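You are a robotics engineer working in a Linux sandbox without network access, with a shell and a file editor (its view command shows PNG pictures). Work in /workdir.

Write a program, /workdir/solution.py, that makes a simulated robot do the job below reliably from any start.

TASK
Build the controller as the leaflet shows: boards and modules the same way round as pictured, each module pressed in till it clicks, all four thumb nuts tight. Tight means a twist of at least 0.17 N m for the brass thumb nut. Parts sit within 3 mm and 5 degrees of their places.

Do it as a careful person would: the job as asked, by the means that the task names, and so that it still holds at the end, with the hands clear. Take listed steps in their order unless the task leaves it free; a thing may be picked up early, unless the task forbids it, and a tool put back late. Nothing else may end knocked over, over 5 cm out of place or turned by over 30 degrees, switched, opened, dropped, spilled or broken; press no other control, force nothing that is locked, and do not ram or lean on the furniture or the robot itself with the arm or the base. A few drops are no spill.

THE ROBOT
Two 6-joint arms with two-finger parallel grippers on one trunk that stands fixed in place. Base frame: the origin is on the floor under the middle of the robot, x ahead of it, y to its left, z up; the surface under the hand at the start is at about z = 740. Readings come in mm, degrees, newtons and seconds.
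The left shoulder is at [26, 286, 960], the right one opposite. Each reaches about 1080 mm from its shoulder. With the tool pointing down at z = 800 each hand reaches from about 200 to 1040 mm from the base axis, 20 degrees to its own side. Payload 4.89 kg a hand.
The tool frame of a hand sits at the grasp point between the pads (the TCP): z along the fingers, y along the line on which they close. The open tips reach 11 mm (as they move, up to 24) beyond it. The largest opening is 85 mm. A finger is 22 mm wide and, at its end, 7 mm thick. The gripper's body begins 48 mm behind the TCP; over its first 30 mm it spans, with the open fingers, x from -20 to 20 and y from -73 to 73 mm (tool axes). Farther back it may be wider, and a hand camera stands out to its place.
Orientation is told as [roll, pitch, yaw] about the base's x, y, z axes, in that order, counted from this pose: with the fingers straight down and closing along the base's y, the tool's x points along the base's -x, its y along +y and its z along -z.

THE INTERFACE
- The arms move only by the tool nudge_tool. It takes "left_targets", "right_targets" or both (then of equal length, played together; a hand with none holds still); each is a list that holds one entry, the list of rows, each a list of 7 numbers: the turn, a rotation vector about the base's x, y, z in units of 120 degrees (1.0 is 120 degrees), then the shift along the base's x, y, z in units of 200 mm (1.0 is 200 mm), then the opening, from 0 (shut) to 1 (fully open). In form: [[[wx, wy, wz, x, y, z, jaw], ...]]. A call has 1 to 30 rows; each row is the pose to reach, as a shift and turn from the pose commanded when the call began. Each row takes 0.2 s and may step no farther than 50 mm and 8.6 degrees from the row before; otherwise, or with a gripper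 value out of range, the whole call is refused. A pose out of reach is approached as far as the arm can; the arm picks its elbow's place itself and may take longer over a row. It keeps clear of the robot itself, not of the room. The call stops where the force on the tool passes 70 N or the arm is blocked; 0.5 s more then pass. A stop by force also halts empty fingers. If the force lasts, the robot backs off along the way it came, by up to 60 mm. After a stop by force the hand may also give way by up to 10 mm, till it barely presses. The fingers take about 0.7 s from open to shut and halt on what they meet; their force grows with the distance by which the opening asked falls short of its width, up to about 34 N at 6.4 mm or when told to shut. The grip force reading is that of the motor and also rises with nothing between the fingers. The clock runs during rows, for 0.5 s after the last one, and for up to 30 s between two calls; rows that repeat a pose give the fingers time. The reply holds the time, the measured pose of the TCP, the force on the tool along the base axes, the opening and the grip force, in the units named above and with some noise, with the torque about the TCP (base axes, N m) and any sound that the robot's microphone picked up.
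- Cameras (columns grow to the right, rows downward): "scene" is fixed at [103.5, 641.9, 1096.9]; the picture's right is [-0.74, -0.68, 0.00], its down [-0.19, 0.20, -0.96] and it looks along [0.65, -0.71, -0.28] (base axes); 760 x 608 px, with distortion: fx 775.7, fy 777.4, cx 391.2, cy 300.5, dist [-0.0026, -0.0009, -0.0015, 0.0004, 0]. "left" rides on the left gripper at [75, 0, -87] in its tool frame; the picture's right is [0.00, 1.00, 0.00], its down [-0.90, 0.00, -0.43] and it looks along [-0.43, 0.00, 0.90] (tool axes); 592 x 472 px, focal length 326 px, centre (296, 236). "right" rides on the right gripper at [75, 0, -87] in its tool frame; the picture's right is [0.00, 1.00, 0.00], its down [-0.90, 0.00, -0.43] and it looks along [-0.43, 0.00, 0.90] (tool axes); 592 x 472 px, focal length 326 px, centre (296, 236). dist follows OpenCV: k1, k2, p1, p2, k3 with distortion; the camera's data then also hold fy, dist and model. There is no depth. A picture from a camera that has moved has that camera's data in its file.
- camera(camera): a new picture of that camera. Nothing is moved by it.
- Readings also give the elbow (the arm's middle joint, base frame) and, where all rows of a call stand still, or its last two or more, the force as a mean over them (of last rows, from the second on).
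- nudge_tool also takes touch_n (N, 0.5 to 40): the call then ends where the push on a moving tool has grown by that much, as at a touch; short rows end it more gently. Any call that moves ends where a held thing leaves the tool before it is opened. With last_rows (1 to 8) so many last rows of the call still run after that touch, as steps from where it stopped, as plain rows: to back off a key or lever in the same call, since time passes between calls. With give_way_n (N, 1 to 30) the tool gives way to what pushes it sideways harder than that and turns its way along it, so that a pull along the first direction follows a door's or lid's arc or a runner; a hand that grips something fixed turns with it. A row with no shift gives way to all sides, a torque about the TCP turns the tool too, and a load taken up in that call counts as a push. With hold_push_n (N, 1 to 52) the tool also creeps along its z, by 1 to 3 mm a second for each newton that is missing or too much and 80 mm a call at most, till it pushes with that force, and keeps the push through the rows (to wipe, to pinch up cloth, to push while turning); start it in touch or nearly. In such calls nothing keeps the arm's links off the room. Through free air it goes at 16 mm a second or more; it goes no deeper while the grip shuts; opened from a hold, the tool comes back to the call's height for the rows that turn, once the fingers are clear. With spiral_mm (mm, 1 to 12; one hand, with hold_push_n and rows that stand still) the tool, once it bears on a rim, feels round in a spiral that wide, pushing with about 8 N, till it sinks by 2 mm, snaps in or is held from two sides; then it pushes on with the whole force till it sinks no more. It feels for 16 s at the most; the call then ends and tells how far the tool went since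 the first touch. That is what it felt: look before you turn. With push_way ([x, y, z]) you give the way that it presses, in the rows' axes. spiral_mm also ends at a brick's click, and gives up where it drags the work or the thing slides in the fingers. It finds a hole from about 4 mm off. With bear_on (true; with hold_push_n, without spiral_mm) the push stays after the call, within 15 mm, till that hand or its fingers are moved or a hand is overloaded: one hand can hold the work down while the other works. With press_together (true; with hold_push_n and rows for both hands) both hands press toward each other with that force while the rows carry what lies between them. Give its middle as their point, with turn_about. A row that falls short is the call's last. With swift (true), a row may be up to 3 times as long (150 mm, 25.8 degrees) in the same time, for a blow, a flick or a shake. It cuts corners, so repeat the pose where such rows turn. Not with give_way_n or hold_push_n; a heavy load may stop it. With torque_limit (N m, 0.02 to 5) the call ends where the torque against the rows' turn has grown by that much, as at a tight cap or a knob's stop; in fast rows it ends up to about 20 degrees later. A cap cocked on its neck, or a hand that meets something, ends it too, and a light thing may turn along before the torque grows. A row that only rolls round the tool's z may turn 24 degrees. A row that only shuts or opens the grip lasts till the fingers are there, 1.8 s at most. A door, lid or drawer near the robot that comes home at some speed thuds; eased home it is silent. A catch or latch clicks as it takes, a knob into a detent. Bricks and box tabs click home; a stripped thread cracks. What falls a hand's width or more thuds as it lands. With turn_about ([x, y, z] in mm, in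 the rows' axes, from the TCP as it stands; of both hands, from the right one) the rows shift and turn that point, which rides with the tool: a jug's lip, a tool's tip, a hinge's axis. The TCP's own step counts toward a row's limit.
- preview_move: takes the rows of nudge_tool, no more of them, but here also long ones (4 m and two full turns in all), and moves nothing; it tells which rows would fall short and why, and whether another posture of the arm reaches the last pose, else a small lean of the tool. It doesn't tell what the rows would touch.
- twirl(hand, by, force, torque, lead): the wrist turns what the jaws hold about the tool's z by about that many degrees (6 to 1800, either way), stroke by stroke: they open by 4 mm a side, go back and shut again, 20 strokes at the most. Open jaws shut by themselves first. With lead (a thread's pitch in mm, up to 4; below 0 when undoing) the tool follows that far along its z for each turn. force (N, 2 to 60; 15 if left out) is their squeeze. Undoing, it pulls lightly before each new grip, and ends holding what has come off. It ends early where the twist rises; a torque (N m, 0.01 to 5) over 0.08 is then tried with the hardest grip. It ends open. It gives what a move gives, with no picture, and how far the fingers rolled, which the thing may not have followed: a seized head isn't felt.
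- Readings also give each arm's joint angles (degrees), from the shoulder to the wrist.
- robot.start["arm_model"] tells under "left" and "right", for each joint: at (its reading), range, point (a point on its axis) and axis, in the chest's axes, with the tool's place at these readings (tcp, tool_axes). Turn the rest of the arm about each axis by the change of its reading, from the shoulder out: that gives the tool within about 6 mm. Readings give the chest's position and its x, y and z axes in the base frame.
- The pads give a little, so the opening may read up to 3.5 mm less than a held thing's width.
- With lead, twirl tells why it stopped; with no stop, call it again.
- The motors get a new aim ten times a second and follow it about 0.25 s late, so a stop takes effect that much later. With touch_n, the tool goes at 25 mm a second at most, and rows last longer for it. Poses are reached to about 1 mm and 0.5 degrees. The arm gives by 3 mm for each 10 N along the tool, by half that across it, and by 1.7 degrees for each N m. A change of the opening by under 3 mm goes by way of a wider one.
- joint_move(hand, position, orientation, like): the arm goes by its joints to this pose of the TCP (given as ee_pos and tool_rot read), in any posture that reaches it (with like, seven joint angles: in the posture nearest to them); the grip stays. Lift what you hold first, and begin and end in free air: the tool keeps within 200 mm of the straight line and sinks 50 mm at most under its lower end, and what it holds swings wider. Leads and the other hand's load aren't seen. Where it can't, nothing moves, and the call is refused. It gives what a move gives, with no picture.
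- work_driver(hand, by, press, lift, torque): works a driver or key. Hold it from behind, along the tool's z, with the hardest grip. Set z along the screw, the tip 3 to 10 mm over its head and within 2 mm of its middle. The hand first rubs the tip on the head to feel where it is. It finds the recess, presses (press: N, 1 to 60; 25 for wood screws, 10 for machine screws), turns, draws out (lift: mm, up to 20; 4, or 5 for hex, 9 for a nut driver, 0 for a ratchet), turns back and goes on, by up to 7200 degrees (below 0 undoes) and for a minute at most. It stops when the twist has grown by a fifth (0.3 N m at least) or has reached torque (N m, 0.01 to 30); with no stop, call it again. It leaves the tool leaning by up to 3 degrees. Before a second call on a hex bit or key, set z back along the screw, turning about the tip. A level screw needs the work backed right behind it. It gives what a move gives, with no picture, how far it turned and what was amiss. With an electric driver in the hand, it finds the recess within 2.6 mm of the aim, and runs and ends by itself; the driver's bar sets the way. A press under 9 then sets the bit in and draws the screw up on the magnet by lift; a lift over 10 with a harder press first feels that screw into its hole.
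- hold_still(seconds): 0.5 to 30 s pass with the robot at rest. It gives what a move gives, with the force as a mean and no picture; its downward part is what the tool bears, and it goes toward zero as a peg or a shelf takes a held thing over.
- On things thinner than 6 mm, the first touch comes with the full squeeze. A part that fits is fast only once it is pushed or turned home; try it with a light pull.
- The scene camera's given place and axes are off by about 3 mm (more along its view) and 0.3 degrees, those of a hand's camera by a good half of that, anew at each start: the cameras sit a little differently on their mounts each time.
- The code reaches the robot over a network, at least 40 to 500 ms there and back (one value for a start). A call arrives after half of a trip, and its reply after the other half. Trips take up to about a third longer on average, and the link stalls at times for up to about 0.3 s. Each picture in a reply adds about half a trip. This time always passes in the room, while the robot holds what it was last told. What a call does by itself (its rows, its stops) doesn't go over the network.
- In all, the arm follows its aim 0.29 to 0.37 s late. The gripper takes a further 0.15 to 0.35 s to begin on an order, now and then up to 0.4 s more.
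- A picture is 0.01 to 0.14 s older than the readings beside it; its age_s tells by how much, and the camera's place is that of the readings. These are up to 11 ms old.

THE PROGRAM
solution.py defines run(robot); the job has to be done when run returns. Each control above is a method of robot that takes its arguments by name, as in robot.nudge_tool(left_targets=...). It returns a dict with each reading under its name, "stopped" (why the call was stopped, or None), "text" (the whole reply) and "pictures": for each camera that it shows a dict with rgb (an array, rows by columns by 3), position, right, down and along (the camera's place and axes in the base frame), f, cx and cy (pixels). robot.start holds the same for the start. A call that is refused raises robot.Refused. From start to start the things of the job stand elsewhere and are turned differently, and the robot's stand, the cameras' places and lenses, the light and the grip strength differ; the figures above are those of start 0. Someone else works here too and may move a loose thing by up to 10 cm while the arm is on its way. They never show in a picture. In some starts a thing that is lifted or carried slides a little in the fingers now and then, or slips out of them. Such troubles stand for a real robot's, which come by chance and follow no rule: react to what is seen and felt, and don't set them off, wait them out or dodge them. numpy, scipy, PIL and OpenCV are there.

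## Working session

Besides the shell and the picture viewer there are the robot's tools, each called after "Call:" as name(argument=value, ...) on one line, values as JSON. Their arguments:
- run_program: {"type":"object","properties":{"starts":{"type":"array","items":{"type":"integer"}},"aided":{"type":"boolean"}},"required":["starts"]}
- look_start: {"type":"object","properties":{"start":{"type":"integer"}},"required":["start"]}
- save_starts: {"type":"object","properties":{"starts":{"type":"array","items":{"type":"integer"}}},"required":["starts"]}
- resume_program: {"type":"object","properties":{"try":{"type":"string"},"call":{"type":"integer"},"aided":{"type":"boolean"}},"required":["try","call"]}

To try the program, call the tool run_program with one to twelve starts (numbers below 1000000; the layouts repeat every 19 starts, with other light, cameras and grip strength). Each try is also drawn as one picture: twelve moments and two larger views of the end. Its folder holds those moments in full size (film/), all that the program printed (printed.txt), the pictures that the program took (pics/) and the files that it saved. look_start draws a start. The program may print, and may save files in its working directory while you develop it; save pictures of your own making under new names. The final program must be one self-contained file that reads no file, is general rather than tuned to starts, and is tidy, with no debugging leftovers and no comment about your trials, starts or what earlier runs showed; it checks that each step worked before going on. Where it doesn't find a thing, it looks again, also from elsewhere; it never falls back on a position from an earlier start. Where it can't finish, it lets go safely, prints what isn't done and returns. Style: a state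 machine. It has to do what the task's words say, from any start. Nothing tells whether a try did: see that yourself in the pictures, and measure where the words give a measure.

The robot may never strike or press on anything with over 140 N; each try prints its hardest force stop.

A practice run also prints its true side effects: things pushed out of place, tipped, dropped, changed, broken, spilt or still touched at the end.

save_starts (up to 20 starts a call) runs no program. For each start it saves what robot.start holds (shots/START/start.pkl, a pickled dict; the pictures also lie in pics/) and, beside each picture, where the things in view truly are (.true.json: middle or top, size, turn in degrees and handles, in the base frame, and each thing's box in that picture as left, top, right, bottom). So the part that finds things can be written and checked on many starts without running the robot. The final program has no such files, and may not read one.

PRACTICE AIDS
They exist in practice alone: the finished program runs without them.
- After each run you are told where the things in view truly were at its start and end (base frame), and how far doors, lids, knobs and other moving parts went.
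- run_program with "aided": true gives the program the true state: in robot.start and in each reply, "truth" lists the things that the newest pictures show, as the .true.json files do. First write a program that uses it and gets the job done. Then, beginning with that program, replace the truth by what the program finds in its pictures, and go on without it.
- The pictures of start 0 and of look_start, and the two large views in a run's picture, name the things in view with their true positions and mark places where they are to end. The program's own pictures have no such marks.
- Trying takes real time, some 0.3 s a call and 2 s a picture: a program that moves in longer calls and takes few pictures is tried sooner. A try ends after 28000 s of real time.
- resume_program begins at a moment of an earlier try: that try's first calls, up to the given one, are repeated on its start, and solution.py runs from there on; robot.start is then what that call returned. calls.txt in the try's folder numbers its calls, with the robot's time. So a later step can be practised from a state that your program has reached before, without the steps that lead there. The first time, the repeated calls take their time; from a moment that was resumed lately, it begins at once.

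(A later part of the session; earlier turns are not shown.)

```bash
cd /workdir; cat src/40_arm.py src/50_bench.py
```

```text
# ---------------------------------------------------------------------------
# The arms
# ---------------------------------------------------------------------------

TOOL_DOWN = np.diag([-1.0, 1.0, -1.0])
CAMERA_PLACE = np.array([75.0, 0.0, -87.0])
CAMERA_AXES = np.array([[0.0, 1.0, 0.0], [-0.903, 0.0, -0.43], [-0.43, 0.0, 0.903]]).T
WIDE_OPEN = 85.0
MAX_ROWS = 30
WRIST_LIMIT = 166.0
# How far the arm gives for each newton that it presses down with.
ARM_GIVE = 0.48


class Trouble(Exception):
    """A step did not go as planned."""


class NoWay(Trouble):
    """An arm cannot get to where it is wanted."""


def tool_axes(yaw, pitch=0.0):
    """A pitch above 0 lifts the fingers toward the camera's side, so that the camera looks steeper."""
    return turn(Z, yaw) @ turn(Y, pitch) @ TOOL_DOWN


def tip_reach(opening):
    """How far the fingertips stand beyond the TCP; the fingers swing on links."""
    return np.sqrt(57.15 ** 2 - (opening / 2 - 5.3) ** 2) - 32.4


def hand_boxes(opening):
    """The hand as boxes (low and high corner) in the tool frame, the fingers first."""
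    half, tip = opening / 2, tip_reach(opening)
    boxes = []
    for x, inner, outer, back, front in ((11, half, half + 7, tip - 38, tip),
                                         (9, half, half + 13, tip - 38, tip - 6),
                                         (15, half - 4, half + 32, tip - 52, tip - 37),
                                         (20, min(half, 22) - 4, 74, -80, tip - 52)):
        boxes += [((-x, inner, back), (x, outer, front)), ((-x, -outer, back), (x, -inner, front))]
    boxes += [((-56, -43, -200), (39, 43, -80)), ((35, -16, -120), (99, 16, -81))]
    return np.array(boxes, float)


def hand_in_view(tool, opening):
    """What the camera sees of its own hand."""
    half, tip = opening / 2, tip_reach(opening)
    prisms = [box('black', width, outer - inner, back, front, y=side * (inner + outer) / 2)
              for width, inner, outer, back, front in ((22, half, half + 7, tip - 38, tip),
                                                       (15, half, half + 13, tip - 38, tip - 8),
                                                       (28, half - 1, half + 26, tip - 52, tip - 38),
                                                       (38, 0.6 * half + 2, 74, -75, tip - 52))
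              for side in (-1, 1)]
    return Thing('hand', tool, Shape(*prisms, box('black', 36, 80, -80, -55), spacing=200))


def box_corners(boxes):
    return np.concatenate([boxes[:, ends, [0, 1, 2]] for ends in itertools.product((0, 1), repeat=3)])


def box_distance(boxes, points):
    """The least distance from the boxes to any of the points, up to 30."""
    points = points[((points > boxes[:, 0].min(0) - 30) & (points < boxes[:, 1].max(0) + 30)).all(1)].T
    outside = np.maximum(boxes[:, 0, :, None] - points, points - boxes[:, 1, :, None]).clip(0)
    return np.sqrt((outside ** 2).sum(1).min(initial=900))


def backed_off(tool, distance):
    return shifted(tool, -distance * tool[:3, 2])


class Arm:
    """One arm: its reach, its moves, its readings and its camera."""

    def __init__(self, robot, side):
        self.robot, self.side = robot, side
        self.reply = robot.start
        self.aim = self.tool
        self.jaw = min(self.opening, WIDE_OPEN)
        self.mount_error = np.eye(4)
        self.clicked = False
        self.load, self.hold = None, None
        model = robot.start['arm_model'][side]
        point, axis = np.array(model['point']), np.array(model['axis'])
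        self.shoulder = point[0] + robot.start['chest position']
        self.upper_arm = np.linalg.norm(np.cross(point[3] - point[1], axis[1]))
        self.forearm = np.linalg.norm(point[4] - point[3])
        self.wrist_aside = (point[5] - point[0]) @ axis[1]
        self.wrist_ahead = abs((point[6] - point[5]) @ axis[5])
        self.hand_length = abs((model['tcp'] - point[5]) @ axis[6])

    def reading(self, name):
        return np.array(self.reply[f'{self.side}_{name}'], float)

    @property
    def tool(self):
        turned = Rotation.from_euler('xyz', self.reading('tool_rot'), degrees=True).as_matrix()
        return pose(self.reading('ee_pos'), turned @ TOOL_DOWN)

    @property
    def opening(self):
        return float(self.reading('gripper_width'))

    @property
    def force(self):
        return self.reading('mean force' if f'{self.side}_mean force' in self.reply else 'ft_force')

    def posture(self, tool):
        """The elbow and wrist joints and the last joint's angle for a pose; None if out of reach."""
        along = tool[:3, 2]
        wrist = tool[:3, 3] - self.hand_length * along - self.shoulder
        radius = np.hypot(*wrist[:2])
        if radius < 270:
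            return None
        bearing = np.arctan2(wrist[1], wrist[0]) - np.arcsin(self.wrist_aside / radius)
        lateral = np.array([-np.sin(bearing), np.cos(bearing), 0])
        outward = unit(np.cross(along, lateral))
        middle = wrist - self.wrist_ahead * outward
        inner = middle - self.wrist_aside * lateral
        span = np.linalg.norm(inner)
        if not 170 < span < self.upper_arm + self.forearm - 9 or abs(along @ lateral) > 0.9:
            return None
        forward = (span ** 2 + self.upper_arm ** 2 - self.forearm ** 2) / (2 * span)
        elbow = unit(inner) * forward + unit(np.cross(inner, lateral)) * np.sqrt(self.upper_arm ** 2 - forward ** 2)
        roll = np.degrees(np.arctan2(tool[:3, 1] @ outward, -tool[:3, 0] @ outward))
        return np.array([elbow, inner, middle, wrist]) + self.shoulder, roll

    def line(self, start, end, step=48.0):
        """Poses from one to the other, rolling the way round that the wrist allows."""
        swing = turn_onto(start[:3, 2], end[:3, 2])
        roll = turn_vector((swing @ start[:3, :3]).T @ end[:3, :3])[2]
        postures = self.posture(start), self.posture(end)
        if None not in postures:
            roll += 360 * round((postures[1][1] - postures[0][1] - roll) / 360)
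        swing, shift = turn_vector(swing), end[:3, 3] - start[:3, 3]
        count = int(max(np.linalg.norm(shift) / step, np.hypot(np.linalg.norm(swing), roll) / 8.3)) + 1
        return [pose(start[:3, 3] + shift * k, turn(swing, k) @ start[:3, :3] @ turn(Z, roll * k))
                for k in np.arange(1, count + 1) / count]

    def path(self, frames):
        return [frame for leg in zip(frames, frames[1:]) if max(gap(*leg)) > 0.1 for frame in self.line(*leg)]

    def play(self, steps, **options):
        """Run (pose, opening) steps. Tells whether they were ended early by one of the options."""
        for first in range(0, len(steps), MAX_ROWS):
            batch = steps[first:first + MAX_ROWS]
            rows = [np.r_[turn_vector(frame[:3, :3] @ self.aim[:3, :3].T) / 120,
                          (frame[:3, 3] - self.aim[:3, 3]) / 200,
                          np.clip(opening / WIDE_OPEN, 0, 1)].tolist() for frame, opening in batch]
            self.reply = self.robot.nudge_tool(**{f'{self.side}_targets': [rows]}, **options)
            self.aim, self.jaw = batch[-1]
            heard = str(self.reply.get('heard'))
            if 'snap' in heard or 'pop' in heard:
                self.clicked = heard.rfind('snap') > heard.rfind('pop')
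            reason = self.reply['stopped'] or ('out of reach' if 'out of reach' in self.reply['text'] else '')
            if reason or 'hold_push_n' in options:
                self.aim = shifted(self.tool, -Z * ARM_GIVE * self.reading('ft_force')[2])
            if reason and (not options or 'left the tool' in reason):
                raise Trouble(reason)
            if reason:
                return True
        return False

    def move(self, target, opening=None, step=48.0, dwell=0, **options):
        """Go to the pose in a straight line."""
        frames = self.line(self.aim, target, step) + [target] * dwell
        return self.play([(frame, self.jaw if opening is None else opening) for frame in frames], **options)

    def push(self, force):
        """Aim lower, by no more than the arm gives, till it presses down with that force."""
        for _ in range(6):
            missing = force - self.force[2]
            if missing < 2.5:
                break
            self.move(shifted(self.aim, -Z * ARM_GIVE * missing), step=2, dwell=2)

    def is_held_back(self):
        """Whether what the hand holds resists a light pull."""
        level = self.tool[2, 3]
        for rise in (2, 4, 6, 8):
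            self.move(at_height(self.aim, level + rise), step=1.5, dwell=4)
            resists = self.force[2] < -1.5
            if resists or self.tool[2, 3] > level + 3:
                break
        self.move(at_height(self.aim, level), step=1.5, dwell=1)
        return resists

    def ease_off(self, dwell=0):
        """Stop pressing or pulling."""
        self.move(at_height(self.aim, self.tool[2, 3]), dwell=dwell)

    def feel_for_hole(self, force):
        self.ease_off()
        self.play([(self.aim, self.jaw)] * 2, hold_push_n=force, spiral_mm=3)
        self.ease_off(dwell=2)

    def set_jaws(self, opening):
        self.play([(self.aim, opening)])

    def holds(self, width):
        return self.opening > width - 5

    def twirl(self, **options):
        self.reply = self.robot.twirl(hand=self.side, **options)
        self.aim, self.jaw = self.tool, self.opening
        return self.reply

    def settle(self, target):
        """Go to the pose and make up for what the arm misses it by."""
        self.move(target, dwell=1)
        for _ in range(4):
            distance, angle = gap(self.tool, target)
            if distance < 0.4 and angle < 0.2:
                break
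            self.move(pose(self.aim[:3, 3] + 0.8 * (target - self.tool)[:3, 3],
                           turn(turn_vector(target[:3, :3] @ self.tool[:3, :3].T), 0.8) @ self.aim[:3, :3]), dwell=1)
        self.aim = self.tool

    def look(self):
        if self.load:
            self.load.pose = self.tool @ self.hold
        picture = self.robot.camera(camera=self.side)['pictures'][self.side]
        return View(picture, hand_in_view(self.tool, self.opening), self.mount_error)


# ---------------------------------------------------------------------------
# The bench: what lies where, and where an arm can go without touching it
# ---------------------------------------------------------------------------

TABLE_HEIGHT = 740.0
TABLE_EDGE = 255.0
TRUNK_FRONT = 170.0
# Kinds that share a key paint are told apart in one search. The large things go first.
SEARCH_GROUPS = (('leaflet',), ('base',), ('tray',), ('power board',), ('logic board',), ('radio',), ('plug',),
                 ('driver', 'spacer'), ('relay',), ('fuse', 'nut'), ('processor',))
MAP_CELL = 3
# The room left to the walls ahead, on the left and on the right. The side wall has a sill.
TOWARD_WALLS = np.array([X, Y, -Y]).T
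HAND_TO_WALL = np.array([12, 12, 72])
JOINT_TO_WALL = 58


class Bench:

    def __init__(self, arms):
        self.arms, self.things, self.fitted = arms, [], []
        self.table = TABLE_HEIGHT
        self.walls = np.array([np.inf, np.inf, np.inf])
        self.bare = np.zeros((0, 3))
        self.failed_picks = []

    def all(self, kind):
        return [thing for thing in self.things if thing.kind == kind]

    def loose(self, kind):
        return [thing for thing in self.all(kind) if thing not in self.fitted]

    def besides(self, *left_out):
        return [thing for thing in self.things if thing not in left_out]

    def forget(self, thing):
        self.things = self.besides(thing)

    def lacking(self, kind):
        return max(1, sum(step[0] == kind for step in STEPS)) - len(self.all(kind))

    def search(self, views, kinds=tuple(SHAPES)):
        """Look in the views for those of the kinds that are not all known."""
        for group in SEARCH_GROUPS:
            if any(self.lacking(kind) > 0 for kind in group if kind in kinds):
                wanted = {kind: self.lacking(kind) for kind in group}
                self.things += find(wanted, views, self.things, self.table, self.on_table)

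    def on_table(self, point):
        return point[0] > TABLE_EDGE and (point @ TOWARD_WALLS < self.walls).all()

    def update(self, views, kinds=()):
        """Forget the loose parts that are no longer where they were, and look for them and for these kinds."""
        kinds = list(kinds)
        for thing in self.besides(*self.fitted, *[arm.load for arm in self.arms]):
            if thing.kind not in FIXTURES:
                match = Match(thing, views[-2:], self.besides(thing))
                if match.looks > 0.6 and match.paints < 0.3 and match.edges < 0.55:
                    self.forget(thing)
                    kinds.append(thing.kind)
        self.search(views, kinds)

    def measure(self, part, views):
        """Tell anew what lies at a part's place, and how. Gives that part, or None if it is gone."""
        self.forget(part)
        self.update(views, [part.kind])
        anew = [thing for thing in self.loose(part.kind) if np.linalg.norm(thing.middle - part.middle) < 15]
        if anew:
            part = anew[0]
        else:
            fit(part, views, LOOSE, self.things)
            self.things.append(part)
        steady(part, views, self.besides(part), self.table)
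        if Match(part, views[-1:], self.besides(part)).confirms:
            return part
        self.forget(part)
        self.search(views[-1:], [part.kind])
        return None

    def locate(self, support, views, arm):
        """Follow the controller by its top board, then measure the support itself. Gives the support's move."""
        before, top = support.pose, [thing for thing in self.fitted if thing.shape.large][-1]
        seen, match = self.refitted(top, views)
        if match.looks > 0.05 and match.edges < 0.5:
            views = [self.look_at(arm, top.middle + 60 * way, 330) for way in (X, -X)]
            found = find({top.kind: 1}, views, self.besides(*self.fitted), top.pose[2, 3], self.on_table)
            if not found:
                raise Trouble('the controller is not to be seen')
            seen.pose = at_height(pose(found[0].pose[:3, 3], turn(Z, heading(found[0].pose))), top.pose[2, 3])
            fit(seen, views, STANDING, self.besides(*self.fitted), WIDE_SEARCH)
        if match.looks > 0.05:
            self.shift_controller(seen.pose @ inverse(top.pose))
        if support is not top:
            seen, match = self.refitted(support, views)
            if match.looks > 0.05 and match.edges > 0.65 and gap(seen.pose, support.pose)[0] < 2.5:
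                support.pose = seen.pose
        return support.pose @ inverse(before)

    def shift_controller(self, move):
        for thing in self.fitted:
            thing.pose = move @ thing.pose

    def refitted(self, thing, views, slack=STANDING, search=NARROW_SEARCH):
        """A copy of the thing fitted to the views, and how well the last of them bears it out."""
        seen, others = Thing(thing.kind, thing.pose), self.besides(thing)
        fit(seen, views, slack, others, search)
        return seen, Match(seen, views[-1:], others)

    def map_table(self, views):
        """Find where the wood grain shows: it ends at the walls, and parts can be set down on it."""
        cells = np.mgrid[200:1400:MAP_CELL, -900:900:MAP_CELL, 0:1][..., 0].transpose(1, 2, 0) + Z * self.table
        seen, grained = np.zeros((2, *cells.shape[:2]))
        for view in views:
            pixels = view.project(cells).astype(np.float32)
            open_view = view.free & ~view.silhouette([(thing, thing.shape.prisms[0]) for thing in self.things], 4)
            shown, wood, light = (cv2.remap(np.float32(image), pixels, None, cv2.INTER_LINEAR) for image in (
                open_view, view.paints[..., PAINTS.index('wood')], np.log(view.rgb.mean(2).clip(0.05))))
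            grain = np.abs(cv2.GaussianBlur(light, (0, 0), 1) - cv2.GaussianBlur(light, (0, 0), 2)) > 0.004
            seen += shown
            grained += shown * wood * (cv2.blur(np.float32(grain), (11, 11)) > 0.5)
        share = grained / seen.clip(1)
        evidence = share - 0.5 * seen.clip(0, 1)
        ahead, across = evidence.sum(1), evidence.sum(0)
        self.walls = np.array([cells[ahead.cumsum().argmax(), 0, 0], cells[0, across.cumsum().argmax(), 1],
                               -cells[0, ::-1][across[::-1].cumsum().argmax(), 1]])
        if across.cumsum().max() - across.sum() < 500:
            self.walls[1] = np.inf
        bare = cv2.erode(np.uint8(cv2.blur(share, (5, 5)) > 0.4), np.ones((27, 27)), borderValue=0) > 0
        self.bare = cells[::10, ::10][bare[::10, ::10]]

    def cloud(self, *left_out):
        clouds = [apply(thing.pose, thing.shape.cloud) for thing in self.besides(*left_out)]
        return np.vstack([np.zeros((0, 3)), *clouds])

    def clearance(self, arm, tool, boxes, cloud):
        """How far the hand stays from the cloud; below 0 if the arm cannot or must not be there."""
        posture = arm.posture(tool)
        if posture is None or abs(posture[1]) > WRIST_LIMIT:
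            return -1.0
        joints, corners = posture[0][1:], apply(tool, box_corners(boxes))
        low = joints[:, 2:] < self.table + 255
        if ((corners @ TOWARD_WALLS + HAND_TO_WALL > self.walls).any()
                or (joints @ TOWARD_WALLS + JOINT_TO_WALL + low * HAND_TO_WALL > self.walls).any()
                or joints[:, 2].min() < self.table + 90 or corners[:, 2].min() < self.table + 0.7
                or corners[:, 0].min() < TRUNK_FRONT or self.elbow_room(arm, tool, joints) < 0):
            return -1.0
        tall = cloud[cloud[:, 2] > joints[:, 2].min() - 70]
        if np.linalg.norm(tall[:, None] - joints, axis=2).min(initial=np.inf) < 70:
            return -1.0
        return box_distance(boxes, apply(inverse(tool), cloud))

    def elbow_room(self, arm, tool, joints):
        """How much farther than it must the arm stays from where the other hand waits."""
        other = next(other for other in self.arms if other is not arm)
        return np.linalg.norm((np.r_[joints, [tool[:3, 3]]] - self.parking(other)[:3, 3])[:, :2], axis=1).min() - 180

    def bulk(self, arm, opening):
        """The hand and its load as boxes in the tool frame."""
        if not arm.load:
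            return hand_boxes(opening)
        corners = apply(arm.hold, arm.load.shape.corners)
        return np.r_[hand_boxes(arm.opening), [[corners.min(0), corners.max(0)]]]

    def route(self, arm, goal, opening):
        """The way up from the arm's pose and the way down to the goal, with a low, free crossing between."""
        boxes, cloud = self.bulk(arm, max(opening, arm.opening)), self.cloud(arm.load)
        hanging = -min((box_corners(boxes) @ frame[2, :3]).min() for frame in (arm.aim, goal))

        def is_free(frames, least, bulk):
            return all(self.clearance(arm, frame, bulk, cloud) >= least
                       for leg in zip(frames, frames[1:]) for frame in arm.line(*leg, step=15)[::-1])

        def ways_up(end, level, least, bulk):
            least = np.clip(0.7 * self.clearance(arm, end, bulk, cloud), -1, least)
            inward = -unit(end[:3, 3] * [1, 1, 0]) * ramp(end[0, 3], 400, 700)
            for pull, veer in ((0, 0), (50, 0), (120, 0), (60, 90), (60, -90), (220, 0)):
                shift = pull * turn(Z, veer) @ inward
                top = at_height(shifted(end, shift), max(end[2, 3], level))
                ways = [end, top], [end, backed_off(end, 30), top], [end, shifted(end, 0.6 * shift), top]
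                if self.clearance(arm, top, boxes, cloud) >= 5:
                    yield from [way for way in ways if is_free(way, least, bulk)][:1]

        for least, height in itertools.product((12, 5), (70, 90, 112, 160)):
            level = self.table + height + hanging
            for out, back in itertools.product(ways_up(arm.aim, level, least, self.bulk(arm, arm.opening)),
                                               ways_up(goal, level, least, self.bulk(arm, opening))):
                if is_free([out[-1], back[-1]], least, boxes):
                    return out, back[::-1]
        return None

    def viewpoints(self, arm, point, distance, like=None, unlike=None):
        """Poses from which the camera sees the point, those turned like one pose first.

        With unlike, a camera's place, they see it from another side than that camera.
        """
        like = arm.aim if like is None else like
        boxes, cloud, ranked = self.bulk(arm, WIDE_OPEN), self.cloud(arm.load), []
        spots = ((0, -0.2), (0, -0.45), (-0.4, -0.25), (0.4, -0.25), (-0.65, -0.2), (0.65, -0.2), (0, 0.05))
        if arm.load:
            load, around = Thing(arm.load.kind, arm.hold), 0.12 * np.array([X, Y, -X, -Y])
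            spots = [spot for spot in spots if not load.hides(
                CAMERA_PLACE, CAMERA_PLACE + 300 * (np.r_[spot, 1] + around) @ CAMERA_AXES.T).any()]
        for yaw, pitch, spot, stretch in itertools.product(range(-180, 180, 30), (0, 15, -20), spots, (1, 1.3)):
            axes = tool_axes(heading(like @ pose(axes=TOOL_DOWN)) + yaw, pitch)
            sight = axes @ CAMERA_AXES @ unit(np.r_[spot, 1])
            tool = pose(point - sight * distance * stretch - axes @ CAMERA_PLACE, axes)
            cost = gap(tool, like)[1] + 50 * np.hypot(spot[0], spot[1] + 0.2) + 200 * stretch + 80 * sight[2]
            if unlike is not None:
                cost += 4 * max(0, 35 - np.degrees(np.arccos(np.clip(sight @ unit(point - unlike), -1, 1))))
            ranked.append((cost, tool))
        for _, tool in sorted(ranked, key=lambda entry: entry[0]):
            hidden = any(leaflet.hides(apply(tool, CAMERA_PLACE), point[None]) for leaflet in self.all('leaflet'))
            if not hidden and self.clearance(arm, tool, boxes, cloud) > 18:
                yield tool

    def go(self, arm, goal, opening=WIDE_OPEN):
        """Move to the goal. Empty jaws take their new opening on the way across."""
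        opening = arm.jaw if arm.load else opening
        route = self.route(arm, goal, opening)
        if route is None:
            raise NoWay(f'there is no free way for the {arm.side} arm')
        up, down = route
        arm.play([(frame, arm.jaw) for frame in arm.path(up)]
                 + [(frame, opening) for frame in arm.path(up[-1:] + down) + [goal]])

    def look_at(self, arm, point, distance, opening=WIDE_OPEN, **wishes):
        for tool in itertools.islice(self.viewpoints(arm, point, distance, **wishes), 0, 12, 3):
            with contextlib.suppress(NoWay):
                self.go(arm, tool, opening)
                return arm.look()
        raise NoWay(f'the {arm.side} arm has no place to look from')

    def nearest_arm(self, point):
        return min(self.arms, key=lambda arm: np.linalg.norm(arm.shoulder + 70 * Y - point))

    def parking(self, arm):
        return pose(arm.shoulder * [1, 0.8, 1] + [320, 0, 90], TOOL_DOWN)

    def make_way_for(self, arm):
        for other in self.arms:
            if other is not arm and gap(other.aim, self.parking(other))[0] > 10:
                self.go(other, self.parking(other), 30)
```

```bash
cd /workdir; cat src/60_plan.py src/20_kit.py; cat dev/fin.py; cat /tmp/m.py; head -5 runs/025_start3047/calls.txt; wc -l runs/025_start3047/calls.txt
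```

```text
# ---------------------------------------------------------------------------
# Planning how a part gets from where it lies to where it belongs
# ---------------------------------------------------------------------------

HOVER = 38.0
RELEASE_PLAY = 6.0
# A nut is set on with the wrist wound back, so that the first stroke takes the thread.
NUT_START_ROLL = -140.0


class Plan:
    """How an arm takes a part from its start to a goal. The grasp is the tool's pose in the part's frame."""

    def __init__(self, cost, arm, part, start, goal, grasp, width, opening, final):
        self.cost, self.arm, self.part, self.start, self.goal, self.final = cost, arm, part, start, goal, final
        self.grasp, self.width, self.opening = grasp, width, opening
        self.pick = start @ grasp
        self.hover = backed_off(self.pick, 2 * HOVER if part.shape.large else HOVER)

    def turn_back(self):
        self.goal, self.final = self.start, False


def repeats(kind):
    """The moves after which a part is the same again."""
    return [pose(axes=turn(Z, angle)) for angle in range(0, 360, max(30, REPEATS.get(kind, 360)))]


def readings_of(part):
    """The poses that a part may equally be said to have. A lying spacer has no top end."""
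    poses = [part.pose]
    if part.kind == 'spacer' and tilt(part.pose) > 45:
        poses.append(turned_about(part.pose, part.middle, turn(part.pose[:3, 0], 180)))
    return [where @ repeat for where in poses for repeat in repeats(part.kind)]


def grasps(grips, pitches):
    """Tool poses in the frame of an upright part, as (cost, pose, width)."""
    for (rank, (axis, width, tips)), flip, pitch in itertools.product(enumerate(grips), (0, 180), pitches):
        axes = tool_axes(90 * axis[0] + flip, pitch)
        yield 2.0 * rank, pose(tips + 6 * Z + axes[:, 2] * (6 - tip_reach(width)), axes), width


def pad_contact(points, shift, depth):
    """How many points each pad meets at least with its tip there, and where along y the two pads halt."""
    outside = np.maximum(np.abs(points[:, 0] - shift) - 11, points[:, 2] - depth)
    near, covered = points[outside < 1, 1], points[outside < -0.5, 1]
    ends = near.min(initial=0), near.max(initial=0)
    return min((np.abs(covered - end) < 0.8).sum() for end in ends), ends


def turning_grasps(part, ups):
    """Grasps that cover the most of a part's sides and keep off the table, whichever of these directions is up."""
    shape, ups = part.shape, np.array(ups)
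    narrowest = shape.size * (0.97 if part.kind in REPEATS else 0.75)
    for axis, flip, pitch in itertools.product((X, Y), (0, 180), range(-180, 180, 9)):
        axes = tool_axes(90 * axis[0] + flip, pitch)
        aside, across, along = (ups @ axes).T
        if along.max() > -0.5 or np.abs(across).max() > 0.3:
            continue
        points, shifts = (shape.points - shape.middle) @ axes, np.arange(-20, 20, 0.5)
        floors = (((shape.corners - shape.middle) @ ups.T).min(0) + 1.5
                  + 11 * np.abs(aside) + (axis @ shape.size / 2 + 14) * np.abs(across))
        depths = ((floors - shifts[:, None] * aside) / along).min(1).clip(None, points[:, 2].min() + 28)
        shift, depth = max(zip(shifts, depths), key=lambda tip: pad_contact(points, *tip)[0] + 0.3 * tip[1])
        count, (low, high) = pad_contact(points, shift, depth)
        if count >= 3 and high - low > axis @ narrowest:
            place = shape.middle + axes @ [shift, (low + high) / 2, depth - tip_reach(high - low)]
            yield 20 / np.sqrt(count), pose(place, axes), high - low


def awkwardness(bench, arm, tool, width, opening, cloud, roll=0.0):
    """What it costs to have the hand there with the jaws between these openings; infinite if it cannot be."""
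    boxes = np.r_[hand_boxes(width)[:2], hand_boxes(opening)]
    fingers = bench.clearance(arm, tool, boxes, cloud)
    if fingers < 1 or bench.clearance(arm, backed_off(tool, HOVER + 10), boxes, cloud) < 1:
        return np.inf
    body = min(box_distance(boxes[-4:], apply(inverse(tool), cloud)),
               apply(tool, box_corners(boxes[-4:]))[:, 2].min() - bench.table)
    joints, winding = arm.posture(tool)
    if body < 8 or bench.elbow_room(arm, tool, joints[1:]) < 20:
        return np.inf
    return 12 / fingers + 40 / body + ((winding - roll) / (40 if roll else 110)) ** 2


def plans(bench, part, starts, options, goals, final=False):
    """The ways to take a part from one of its starts to one of the goals, those with the easiest pick first."""
    cloud, picks = bench.cloud(part), []
    roll = NUT_START_ROLL if final and part.kind == 'nut' else 0.0
    for (cost, grasp, width), arm in itertools.product(options, bench.arms):
        ways = [(cost + awkwardness(bench, arm, start @ grasp, width, width + play, cloud) + 30 / play
                 + np.dot(gap(start @ grasp, arm.aim), (1 / 250, 1 / 80))
                 + 6 * sum(max(gap(start @ grasp, tool)) < 8 for tool in bench.failed_picks),
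                 arm, start, grasp, width, width + play) for start in starts for play in (14, 7)]
        picks.append(min(ways, key=lambda way: way[0]))
    for (cost, arm, start, grasp, width, opening), goal in itertools.product(
            sorted(picks, key=lambda pick: pick[0]), goals):
        if cost < np.inf:
            cost += awkwardness(bench, arm, goal @ grasp, width, width + RELEASE_PLAY, cloud, roll)
        if cost < np.inf and arm.posture(at_height(goal @ grasp, bench.table + 150)):
            yield Plan(cost, arm, part, start, goal, grasp, width, opening, final)


def spare_places(bench, part, up):
    """Poses on the bare table between the arms, with that direction of the part pointing up."""
    cloud = bench.cloud(part)[::4, :2]
    spots = [spot for spot in bench.bare if np.linalg.norm(cloud - spot[:2], axis=1).min() > 45 + part.shape.radius]
    between = np.mean([bench.parking(arm)[:3, 3] for arm in bench.arms], axis=0) + 120 * X
    height = bench.table - (part.shape.corners @ up).min()
    return [at_height(pose(spot, turn(Z, yaw) @ turn_onto(up, Z)), height) for yaw in range(0, 360, 30)
            for spot in sorted(spots, key=lambda spot: np.linalg.norm(spot - between))[:9:4]]


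def shiftings(bench, part):
    """Ways to stand the part on the bare table, if it is more or less upright."""
    if tilt(part.pose) < 45:
        options = grasps(GRIPS[part.kind], range(-36, 37, 6))
        yield from plans(bench, part, readings_of(part), options, spare_places(bench, part, Z))


def turnings(bench, part, ups):
    """Ways to set the part down on the bare table with one of these directions up."""
    for up in ups:
        places = spare_places(bench, part, up)
        for start in readings_of(part):
            options = turning_grasps(part, (start[2, :3], up))
            yield from itertools.islice(plans(bench, part, [start], options, places), 50)


def choices(bench, part, seat):
    """Lists of plans, each worse than the one before: straight to the seat, then by way of the table."""
    grips, starts = GRIPS[part.kind], readings_of(part)
    seats = [seat @ repeat for repeat in repeats(part.kind)]
    upright, small = tilt(part.pose) < (40 if part.shape.large else 8), not part.shape.large
    yield upright and plans(bench, part, starts, grasps(grips, (0,)), seats, True)
    yield upright and part.kind != 'nut' and plans(bench, part, starts, grasps(grips, (-18, 18)), seats, True)
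    yield shiftings(bench, part)
    yield small and turnings(bench, part, [Z])
    yield small and turnings(bench, part, [up for up in (X, -X, Y, -Y) if np.max(part.shape.rests @ up) > 0.94])
    yield small and turnings(bench, part, [part.nearest_rest])


def leads_on(bench, plan, seat, rank):
    """Whether the part, once at the plan's goal, has a choice of a better rank."""
    part, before = plan.part, plan.part.pose
    part.pose = plan.goal
    better = any(any(options or ()) for options in itertools.islice(choices(bench, part, seat), rank))
    part.pose = before
    return better


def best_plan(bench, parts, seat):
    """The easiest way to bring one of the parts to the seat, or else to a better place on the table."""
    for rank, options in enumerate(zip(*[choices(bench, part, seat) for part in parts])):
        found = [plan for some in options for plan in itertools.islice(some or (), 150)]
        while found:
            best = min(found, key=lambda plan: plan.cost)
            if best.final or leads_on(bench, best, seat, rank):
                return best
            found = [plan for plan in found if plan.goal is not best.goal]
    return None


def plan_aside(bench, part):
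    """The easiest way to get a part out of the way."""
    return min(itertools.islice(shiftings(bench, part), 150), key=lambda plan: plan.cost, default=None)


def clearing_plan(bench, parts, seat):
    """A way to set aside a loose neighbour that keeps the hands from these parts."""
    for other in bench.besides(*bench.fitted, *bench.all(parts[0].kind)):
        if not other.shape.large and min(np.linalg.norm(other.middle - part.middle) for part in parts) < 100:
            bench.forget(other)
            freed = best_plan(bench, parts, seat)
            bench.things.append(other)
            plan = freed and plan_aside(bench, other)
            if plan:
                return plan
    return None


# ---------------------------------------------------------------------------
# The kit. Every part is drawn as it sits in the finished controller: x to the
# right, y away from the FRONT label, z up, the origin under its foot.
# ---------------------------------------------------------------------------

PAINTS = ('red', 'blue', 'green', 'purple', 'yellow', 'orange', 'black', 'metal', 'grey', 'gold', 'silver', 'wood',
          'solder')

STUDS = ((-72, 42), (72, 42), (72, -42), (-72, -42))
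LEAFLET_SLOPE = 60.0
STUD_TIP = 71.0
POWER_DECK = 15.0
LOGIC_DECK = 63.0
BOARD = 2.0
SOCKET_FLOOR = 3.8
SOCKET_RIM = 10.5


def circuit_board(paint, *fittings):
    rings = [rod('gold', 13.3, BOARD, BOARD + 0.1, x, y) for x, y in STUDS]
    return Shape(box(paint, 160, 100, 0, BOARD), *rings, *fittings, spacing=3)


def socket(paint, width, depth, x, y):
    return box(paint, width, depth, BOARD, SOCKET_RIM, x, y)


def tray_frame(width, depth, x, y):
    return box('black', width, depth, 4, 9.5, x, y), box('grey', width - 9, depth - 9, 9.5, 9.6, x, y)


SHAPES = {
    'leaflet': Shape(
        box('metal', 422, 305, -0.4, 0, y=152.5), box('blue', 88, 56, 0, 0.1, 126, 45),
        rod('blue', 50, 0, 0.1, -26, 55, sides=8), spacing=6, margin=4),
    'tray': Shape(
        box('grey', 222, 250, 3.6, 4),
        *[box('grey', 4, 250, 4, 8.5, x=x) for x in (-109, 109)],
        *[box('grey', 222, 4, 4, 8.5, y=y) for y in (-123, 123)],
        *[rod('grey', 4, 4, 19, x, 90, sides=4) for x in (-78, -26, 26, 78)],
        *tray_frame(26, 18, -78, 30), *tray_frame(24, 32, -26, 30), *tray_frame(32, 24, 26, 30),
        *tray_frame(28, 24, 78, 30), *tray_frame(32, 14, -78, -30), *tray_frame(26, 18, -26, -30),
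        *tray_frame(22, 44, 26, -30), *tray_frame(32, 24, 78, -30), spacing=5),
    'base': Shape(
        box('grey', 183, 127, 6.6, 7), box('yellow', 100, 8, 7, 7.1, y=-59.4),
        *[rod('yellow', 9.8, 7, POWER_DECK, x, y, sides=10) for x, y in STUDS],
        *[rod('metal', 4.9, POWER_DECK, STUD_TIP, x, y, sides=8) for x, y in STUDS], spacing=3),
    'power board': circuit_board(
        'green', box('black', 21.6, 33.8, BOARD, 31.5), box('blue', 29.5, 9.6, BOARD, 14.4, y=-44),
        socket('black', 25.8, 17.8, -42, 21), socket('black', 25.8, 17.8, -42, -21),
        socket('metal', 21.9, 17.9, 43, 19), socket('black', 25.7, 7.8, 43, -23),
        *[rod(paint, 8.6, low, high, x, 40, sides=10) for x in (-8, 6)
          for paint, low, high in (('black', BOARD, 15.6), ('metal', 15.6, 15.7))]),
    'logic board': circuit_board(
        'blue', box('metal', 23.3, 21.1, BOARD, 23), box('black', 30.2, 9, BOARD, 14.5, y=-44.7),
        socket('metal', 15.9, 37.8, -39, 0), socket('black', 17.7, 25.9, 39, 0),
        socket('green', 19.7, 11.9, -19, 38), socket('green', 19.7, 11.9, 19, 38),
        box('metal', 29, 6.5, 5, 12, y=-52.5)),
    'driver': Shape(
        box('black', 21.5, 13.5, 0, 7), box('black', 26, 18, 7, 9), box('red', 32.2, 24.1, 9, 10.6),
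        box('metal', 18, 18, 10.6, 25.1, x=3.3), box('blue', 6.4, 6.5, 10.6, 16, x=-11)),
    'fuse': Shape(
        box('metal', 21.5, 3.2, 0, 7.2), box('yellow', 27.6, 8.2, 7.2, 24), box('yellow', 28.9, 8.9, 24, 27.7)),
    'relay': Shape(
        box('black', 17.5, 13.5, 0, 7), box('black', 27.8, 20.9, 7, 9.8), box('blue', 27.7, 20.7, 9.8, 33.6),
        box('orange', 5.3, 8.9, 33.6, 35.6, x=9.8)),
    'spacer': Shape(
        rod('red', 12.7, 0, 46, sides=6), rod('black', 5.9, 46, 46.1, sides=10),
        rod('black', 5.9, -0.1, 0, sides=10)),
    'nut': Shape(
        rod('yellow', 12, 0, 3, sides=8), rod('yellow', 23.5, 3, 12.7, sides=28),
        rod('black', 6.1, 12.7, 12.8, sides=10)),
    'radio': Shape(
        box('black', 13.6, 21.5, 0, 7), box('purple', 17.6, 26, 7, 15), box('purple', 22, 34, 15, 16.6, y=2),
        box('metal', 13.9, 13.9, 16.6, 19.6, y=-6)),
    'processor': Shape(
        box('black', 11.5, 33.6, 0, 7), box('black', 17.8, 42, 7, 15.2), box('black', 19, 46.1, 15.2, 16.8),
        box('silver', 8.3, 8, 16.8, 20.6, y=-20.4), box('silver', 4.1, 4.1, 16.8, 18.8, y=13),
        *[box('solder', 1.6, 37, 16.8, 16.9, x=x) for x in (-7.8, 7.8)]),
    'plug': Shape(
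        box('green', 15.5, 7.6, 0, 7), box('green', 20.9, 12.8, 7, 22.5),
        *[box('orange', 3, 3.8, 22.5, 24.6, x, -3.3) for x in (-7.5, -2.5, 2.5, 7.5)],
        *[rod('black', 3.5, 22.5, 22.6, x, 2.7, sides=8) for x in (-7.5, -2.5, 2.5, 7.5)]),
}
FIXTURES = ('leaflet', 'base', 'tray')
KEY_PAINTS = {'leaflet': 'blue', 'base': 'yellow', 'tray': 'grey', 'power board': 'green', 'logic board': 'blue',
              'radio': 'purple', 'plug': 'green', 'driver': 'red', 'spacer': 'red', 'relay': 'blue',
              'fuse': 'yellow', 'nut': 'yellow', 'processor': 'black'}
# Where the fuse's print has ink, but would have none if it were turned end for end.
FUSE_INK = np.array([[3.6, -0.7], [3.6, 0.7], [1.0, 0.9], [-2.2, -0.55], [-3.5, -2.4], [-1.0, -2.4]])
# The turn about z after which a part is the same again.
REPEATS = {'spacer': 60, 'nut': 15}

# Ways to hold an upright part, the best first: the axis along which the jaws close,
# the width that they meet, and the point between the fingertips.
GRIPS = {
    'power board': ((X, 22, (0, 0, 14)), (Y, 34, (0, 0, 17))),
    'logic board': ((X, 24, (0, 0, 8)), (Y, 22, (0, 0, 9))),
    'driver': ((Y, 18, (2, 0, 14)), (X, 18, (3.3, 0, 18))),
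    'fuse': ((Y, 8.9, (0, 0, 14)), (X, 28.9, (0, 0, 14))),
    'relay': ((Y, 21, (0, 0, 18)), (X, 28, (0, 0, 18))),
    'spacer': ((Y, 12, (0, 0, 28)),),
    'nut': tuple((X, 24, (0, 0, height)) for height in (4, 7, 8.5)),
    'radio': ((X, 22, (0, 0, 9.5)), (Y, 34, (0, 2, 9.5))),
    'processor': ((X, 19, (0, 0, 9.5)),),
    'plug': (*[(Y, 12.8, (x, 0, 12)) for x in (4, -4)], (X, 20.9, (0, 0, 12))),
}

# The leaflet's steps: the part, what it goes on, and where it sits on that.
STEPS = (
    ('power board', 'base', (0, 0, POWER_DECK)),
    *[('driver', 'power board', (-42, y, SOCKET_FLOOR)) for y in (21, -21)],
    ('fuse', 'power board', (43, -23, SOCKET_FLOOR)),
    ('relay', 'power board', (43, 19, SOCKET_FLOOR)),
    *[('spacer', 'base', (*stud, POWER_DECK + BOARD)) for stud in STUDS],
    ('logic board', 'base', (0, 0, LOGIC_DECK)),
    *[('nut', 'base', (*stud, LOGIC_DECK + BOARD)) for stud in STUDS],
    ('radio', 'logic board', (39, 0, SOCKET_FLOOR)),
    ('processor', 'logic board', (-39, 0, SOCKET_FLOOR)),
    *[('plug', 'logic board', (x, 38, SOCKET_FLOOR)) for x in (-19, 19)],
)

import sys,glob,json,numpy as np
def looks(name):
    d=f'/workdir/runs/{name}';L=[l.split() for l in open(d+'/calls.txt')]
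    cams=[int(l[0]) for l in L if l[3]=='camera'];F=sorted([f for f in glob.glob(d+'/pics/*.png') if int(f.split('/')[-1].split('_')[0])>0],key=lambda f:int(f.split('/')[-1].split('_')[0]))
    return L,dict(zip(cams,F[-len(cams):]))
if __name__=='__main__':
    L,P=looks(sys.argv[1]);p=0;out=[]
    for l in L:
        n,t=int(l[0]),float(l[1])
        if int(sys.argv[2])<=n<=int(sys.argv[3]):
            if n in P:
                j=json.load(open(P[n][:-3]+'json'));R=np.c_[j['right'],j['down'],j['along']]@np.array([[0,1,0],[-.903,0,-.43],[-.43,0,.903]])
                out.append(f"\n#{n} CAM {P[n].split('/')[-1]} tool {(j['position']-R@[75,0,-87]).round(1)}\n")
            else: out.append(f"{n}{'T' if l[3]=='twirl' else ''}:{t-p:.1f}")
        p=t
    print(' '.join(out))
import sys,cv2,numpy as np,json
def crop(d,f,P,r=70,k=3):
    im=cv2.imread(f'{d}/pics/{f}.png');j=json.load(open(f'{d}/pics/{f}.json'));v=np.array(P)-j['position']
    u=j['f']*np.array([v@j['right'],v@j['down']])/(v@j['along'])+[j['cx'],j['cy']]
    rr=r*j['f']/(v@j['along'])/1.6
    c=cv2.resize(cv2.getRectSubPix(im,(int(2*rr),int(2*rr)),tuple(map(float,u))),(420,420),interpolation=cv2.INTER_CUBIC);cv2.putText(c,f,(4,16),0,.5,(0,255,255),1);return c
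if __name__=='__main__':
    d='runs/020_start3004'
    ims=[crop(d,f,(658,-94,758)) for f in ('193_right','195_right')]+[crop(d,f,(652,24,790)) for f in '206_right 208_right 223_right 226_right 228_right 230_right 236_left 240_right 242_right 287_left'.split()]
    cv2.imwrite('v/f3004.png',np.vstack([np.hstack(ims[i:i+4]) for i in (0,4,8)]))
1 1.5 s nudge_tool
2 1.9 s camera
3 4.1 s nudge_tool
4 4.6 s camera
5 6.8 s nudge_tool
859 runs/025_start3047/calls.txt
```

View /workdir/runs/025_start3047/film.png

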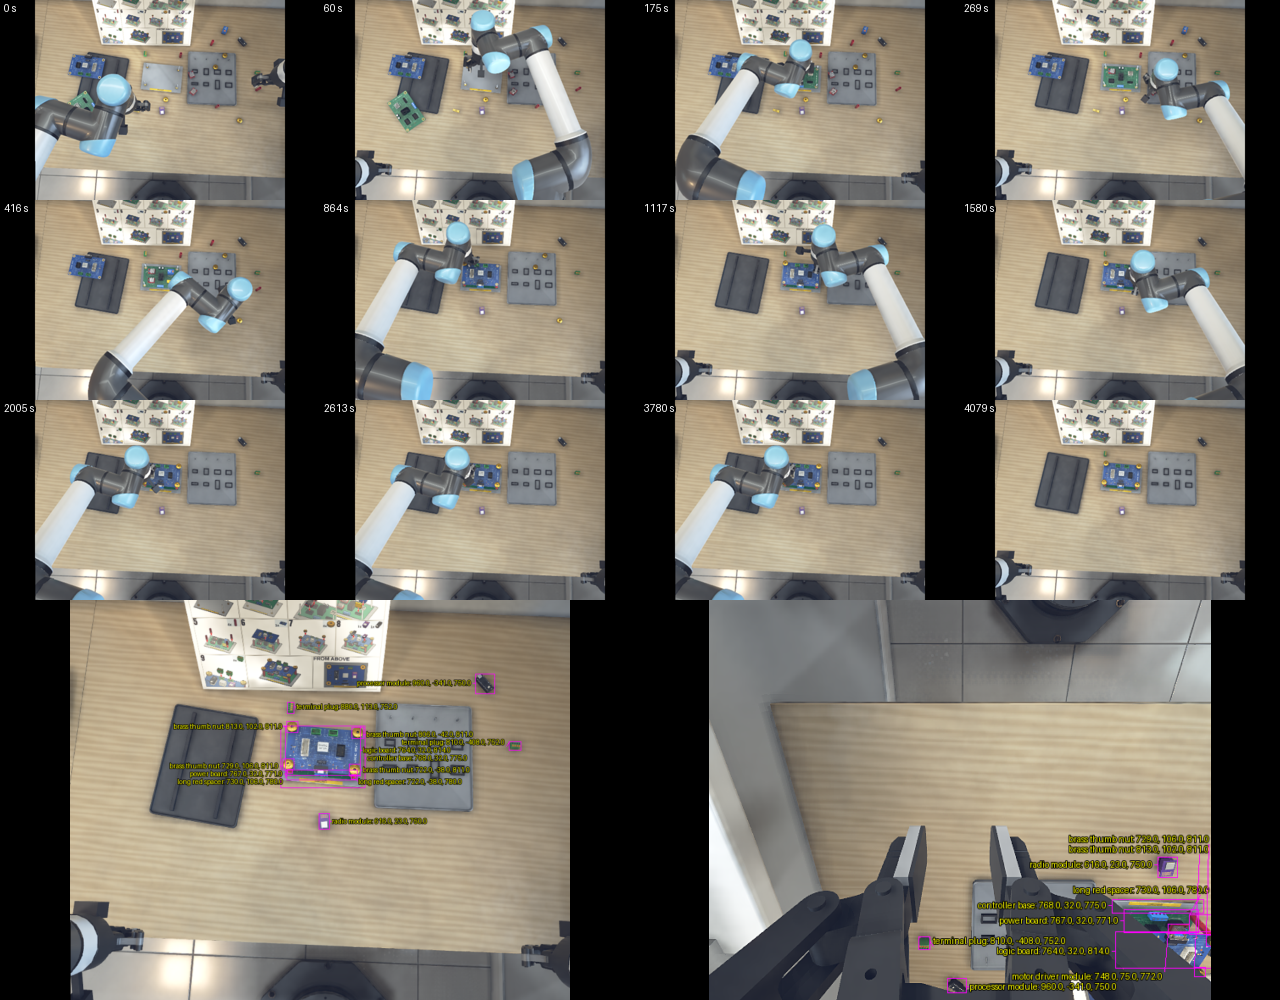

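```bash
cd /workdir; export OMP_NUM_THREADS=1; python -m dev.fin 025_start3047 470 860 | cut -c1-400
```

```text
470:2.2 
#471 CAM 524_right.png tool [723.3 -37.3 871.1]
 472:1.8 473:1.4 474:1.4 475:1.5 476:1.4 477:2.2 478:1.2 479:1.5 480:5.1 
#481 CAM 535_right.png tool [725.4 -40.  944.9]
 482:2.7 
#483 CAM 537_right.png tool [ 749.  -168.1  849.5]
 484:5.5 
#485 CAM 539_right.png tool [ 899.3 -210.4  852.2]
 486:2.5 
#487 CAM 541_right.png tool [ 826.3 -215.3  815.8]
 488:2.8 489:1.4 490:1.4 491:1.4 492:1.5 493:2.4 494:1.6 495:1.4 496:4.9 
#497 CAM 551_right.png tool [732.1   6.  919.2]
 498:2.2 
#499 CAM 553_right.png tool [722.5 -38.7 866.1]
 500:1.9 501:1.4 502:2.4 503:1.8 504:1.8 505:7.0 506:2.3 507:2.6 508:1.6 509:1.2 510:1.6 511:1.6 
#512 CAM 566_right.png tool [723.  -38.6 875.5]
 513:7.3 514:1.4 515:1.4 516:1.5 517:1.4 518:1.4 519T:65.1 520:5.6 521:1.5 522:1.5 523:1.4 524:1.5 525T:64.9 526:4.0 527:1.4 528:1.5 529:1.4 530:1.4 531T:60.2 532:6.4 533T:12.7 534:1.4 535:10.5 
#536 CAM 594_right.png tool [765.5 -45.6 847.6]
 537:3.7 
#538 CAM 596_right.png tool [679.6 -90.3 805.2]
 539:4.2 540:10.8 
#541 CAM 599_right.png tool [714.4 -10.2 851. ]
 542:3.0 
#543 CAM 601_right.png tool [713.2 -83.7 809.9]
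 544:4.4 545:8.0 
#546 CAM 604_right.png tool [705.  -69.7 833.3]
 547:3.4 
#548 CAM 606_right.png tool [ 705.4 -116.8  795.3]
 549:6.1 550:7.3 
#551 CAM 609_right.png tool [727.7 -62.5 868.6]
 552:2.7 
#553 CAM 611_right.png tool [669.1 -94.4 803.1]
 554:5.2 555:6.5 
#556 CAM 614_right.png tool [ 645.3 -120.2  954.4]
 557:2.7 
#558 CAM 617_right.png tool [ 747.2 -210.1  850.8]
 559:4.5 560:3.4 
#561 CAM 620_right.png tool [706.  -85.6 945.5]
 562:2.5 
#563 CAM 622_right.png tool [ 583.  -131.7  851.4]
 564:5.3 
#565 CAM 624_right.png tool [ 755.2 -159.7  825.6]
 566:2.7 
#567 CAM 626_right.png tool [682.  -93.4 809.4]
 568:5.7 569:1.4 570:1.4 571:1.4 572:1.4 573:2.4 574:1.8 575:1.4 576:3.5 
#577 CAM 636_right.png tool [535.5 -40.1 785.6]
 578:1.8 579:1.4 580:1.4 581:1.4 582:1.4 583:2.0 584:1.2 585:1.7 586:1.6 587:4.7 
#588 CAM 647_right.png tool [557.4 -30.1 841.6]
 589:3.1 
#590 CAM 649_right.png tool [571.3 -30.9 793.9]
 591:2.8 592:3.7 
#593 CAM 652_right.png tool [622.2 -35.8 826.5]
 594:2.6 
#595 CAM 654_right.png tool [527.2 -30.6 806.6]
 596:3.2 597:4.0 
#598 CAM 657_right.png tool [531.3 -36.4 826.2]
 599:3.3 
#600 CAM 659_right.png tool [552.4 -71.3 787.7]
 601:2.6 602:4.2 
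#603 CAM 663_right.png tool [611.2 -76.  826.1]
 604:2.5 
#605 CAM 665_right.png tool [527.7 -31.6 806.1]
 606:2.7 607:1.4 608:1.4 609:1.4 610:1.5 611:2.4 612:1.8 613:1.4 614:6.7 
#615 CAM 675_right.png tool [731.   68.7 919.9]
 616:2.1 
#617 CAM 677_right.png tool [726.5 105.  866.5]
 618:1.8 619:1.5 620:1.4 621:1.5 622:1.4 623:2.4 624:1.6 625:1.3 626:4.1 627:1.6 628:1.9 629:1.6 630:7.0 631:2.2 632:2.5 633:1.6 634:1.2 635:2.1 636:1.6 
#637 CAM 697_right.png tool [729.1 103.9 870.4]
 638:6.8 639:1.4 640:1.4 641:1.4 642:1.4 643:1.5 644T:64.8 645:1.4 646:4.1 647:3.9 
#648 CAM 709_left.png tool [729.2 104.9 943.3]
 649:2.5 
#650 CAM 711_left.png tool [601.5  80.2 849.5]
 651:4.2 
#652 CAM 713_left.png tool [753.8  59.5 893.1]
 653:2.4 
#654 CAM 715_left.png tool [728.3 111.4 872. ]
 
#655 CAM 716_left.png tool [728.4 111.3 872.1]
 656:4.6 657:1.4 658:1.5 659:1.4 660:1.3 661:1.4 662T:64.6 663:5.7 664:1.4 665:1.5 666:1.4 667:1.4 668T:65.5 669:5.6 670:1.4 671:1.5 672:1.4 673:1.5 674T:64.2 675:5.7 676:1.4 677:1.4 678:1.4 679:1.4 680T:65.2 681:5.6 682:1.4 683:1.5 684:1.4 685:1.4 686T:65.5 687:5.6 688:1.4 689:1.4 690:1.4 691:1.4 692T:65.5 693:1.4 
#694 CAM 758_left.png tool [729.5 107.  874.2]
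 695:6.1 696:1.4 697:1.5 698:1.4 699:1.4 700:1.4 701T:64.5 702:5.6 703:1.4 704:1.5 705:1.5 706:1.4 707T:64.7 708:5.6 709:1.4 710:1.5 711:1.4 712:1.4 713T:64.5 714:5.7 715:1.5 716:1.4 717:1.4 718:1.4 719T:65.2 720:5.6 721:1.4 722:1.4 723:1.5 724:1.4 725T:64.5 726:5.6 727:1.5 728:1.4 729:1.4 730:1.5 731T:66.1 732:1.4 
#733 CAM 800_left.png tool [729.2 106.  872.6]
 734:6.3 735:1.3 736:1.4 737:1.4 738:1.5 739:1.4 740T:71.4 741:5.6 742:1.4 743:1.4 744:1.4 745:1.4 746T:65.7 747:5.6 748:1.4 749:1.4 750:1.4 751:1.5 752T:64.2 753:5.7 754:1.4 755:1.4 756:1.4 757:1.4 758T:67.0 759:5.7 760:1.5 761:1.4 762:1.4 763:1.4 764T:66.1 765:5.6 766:1.4 767:1.4 768:1.5 769:1.5 770T:64.9 771:1.3 
#772 CAM 842_left.png tool [729.2 107.  873.1]
 773:6.1 774:1.5 775:1.4 776:1.5 777:1.4 778:1.4 779T:64.5 780:5.7 781:1.4 782:1.4 783:1.5 784:1.4 785T:66.1 786:5.6 787:1.4 788:1.4 789:1.4 790:1.6 791T:64.2 792:5.7 793:1.4 794:1.4 795:1.4 796:1.5 797T:60.0 798:6.4 799:1.4 800:1.5 801:1.4 802:1.4 803T:71.9 804:5.6 805:1.5 806:1.4 807:1.4 808:1.5 809T:66.1 810:1.3 
#811 CAM 883_left.png tool [730.4 106.5 873. ]
 812:6.4 813:1.4 814:1.4 815:1.4 816:1.4 817:1.4 818T:66.4 819:5.6 820T:65.5 821:5.6 822:1.4 823:1.4 824:1.4 825:1.4 826T:56.1 827:2.0 828:4.4 
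#829 CAM 902_left.png tool [729.4 105.5 944.5]
 830:2.7 
#831 CAM 904_left.png tool [597.3 104.4 850.3]
 832:4.7 
#833 CAM 906_left.png tool [729.7 100.4 891.9]
 834:2.7 
#835 CAM 908_left.png tool [733.9  60.7 855.5]
 836:4.3 837:7.8 
#838 CAM 911_left.png tool [728.2 138.8 931.1]
 839:2.3 
#840 CAM 913_left.png tool [730.3  71.  864.1]
 841:4.2 842:1.4 843:1.4 844:1.5 845:1.4 846:2.4 847:1.6 848:1.5 849:1.2 850:1.4 851:2.8 
#852 CAM 925_left.png tool [732.4  81.9 945.3]
 853:2.6 
#854 CAM 927_left.png tool [603.   60.5 849.3]
 855:12.3 
#856 CAM 929_left.png tool [693.7 193.1 890.3]
 857:2.7 
#858 CAM 931_left.png tool [730.4 105.4 875. ]
 859:6.3
```

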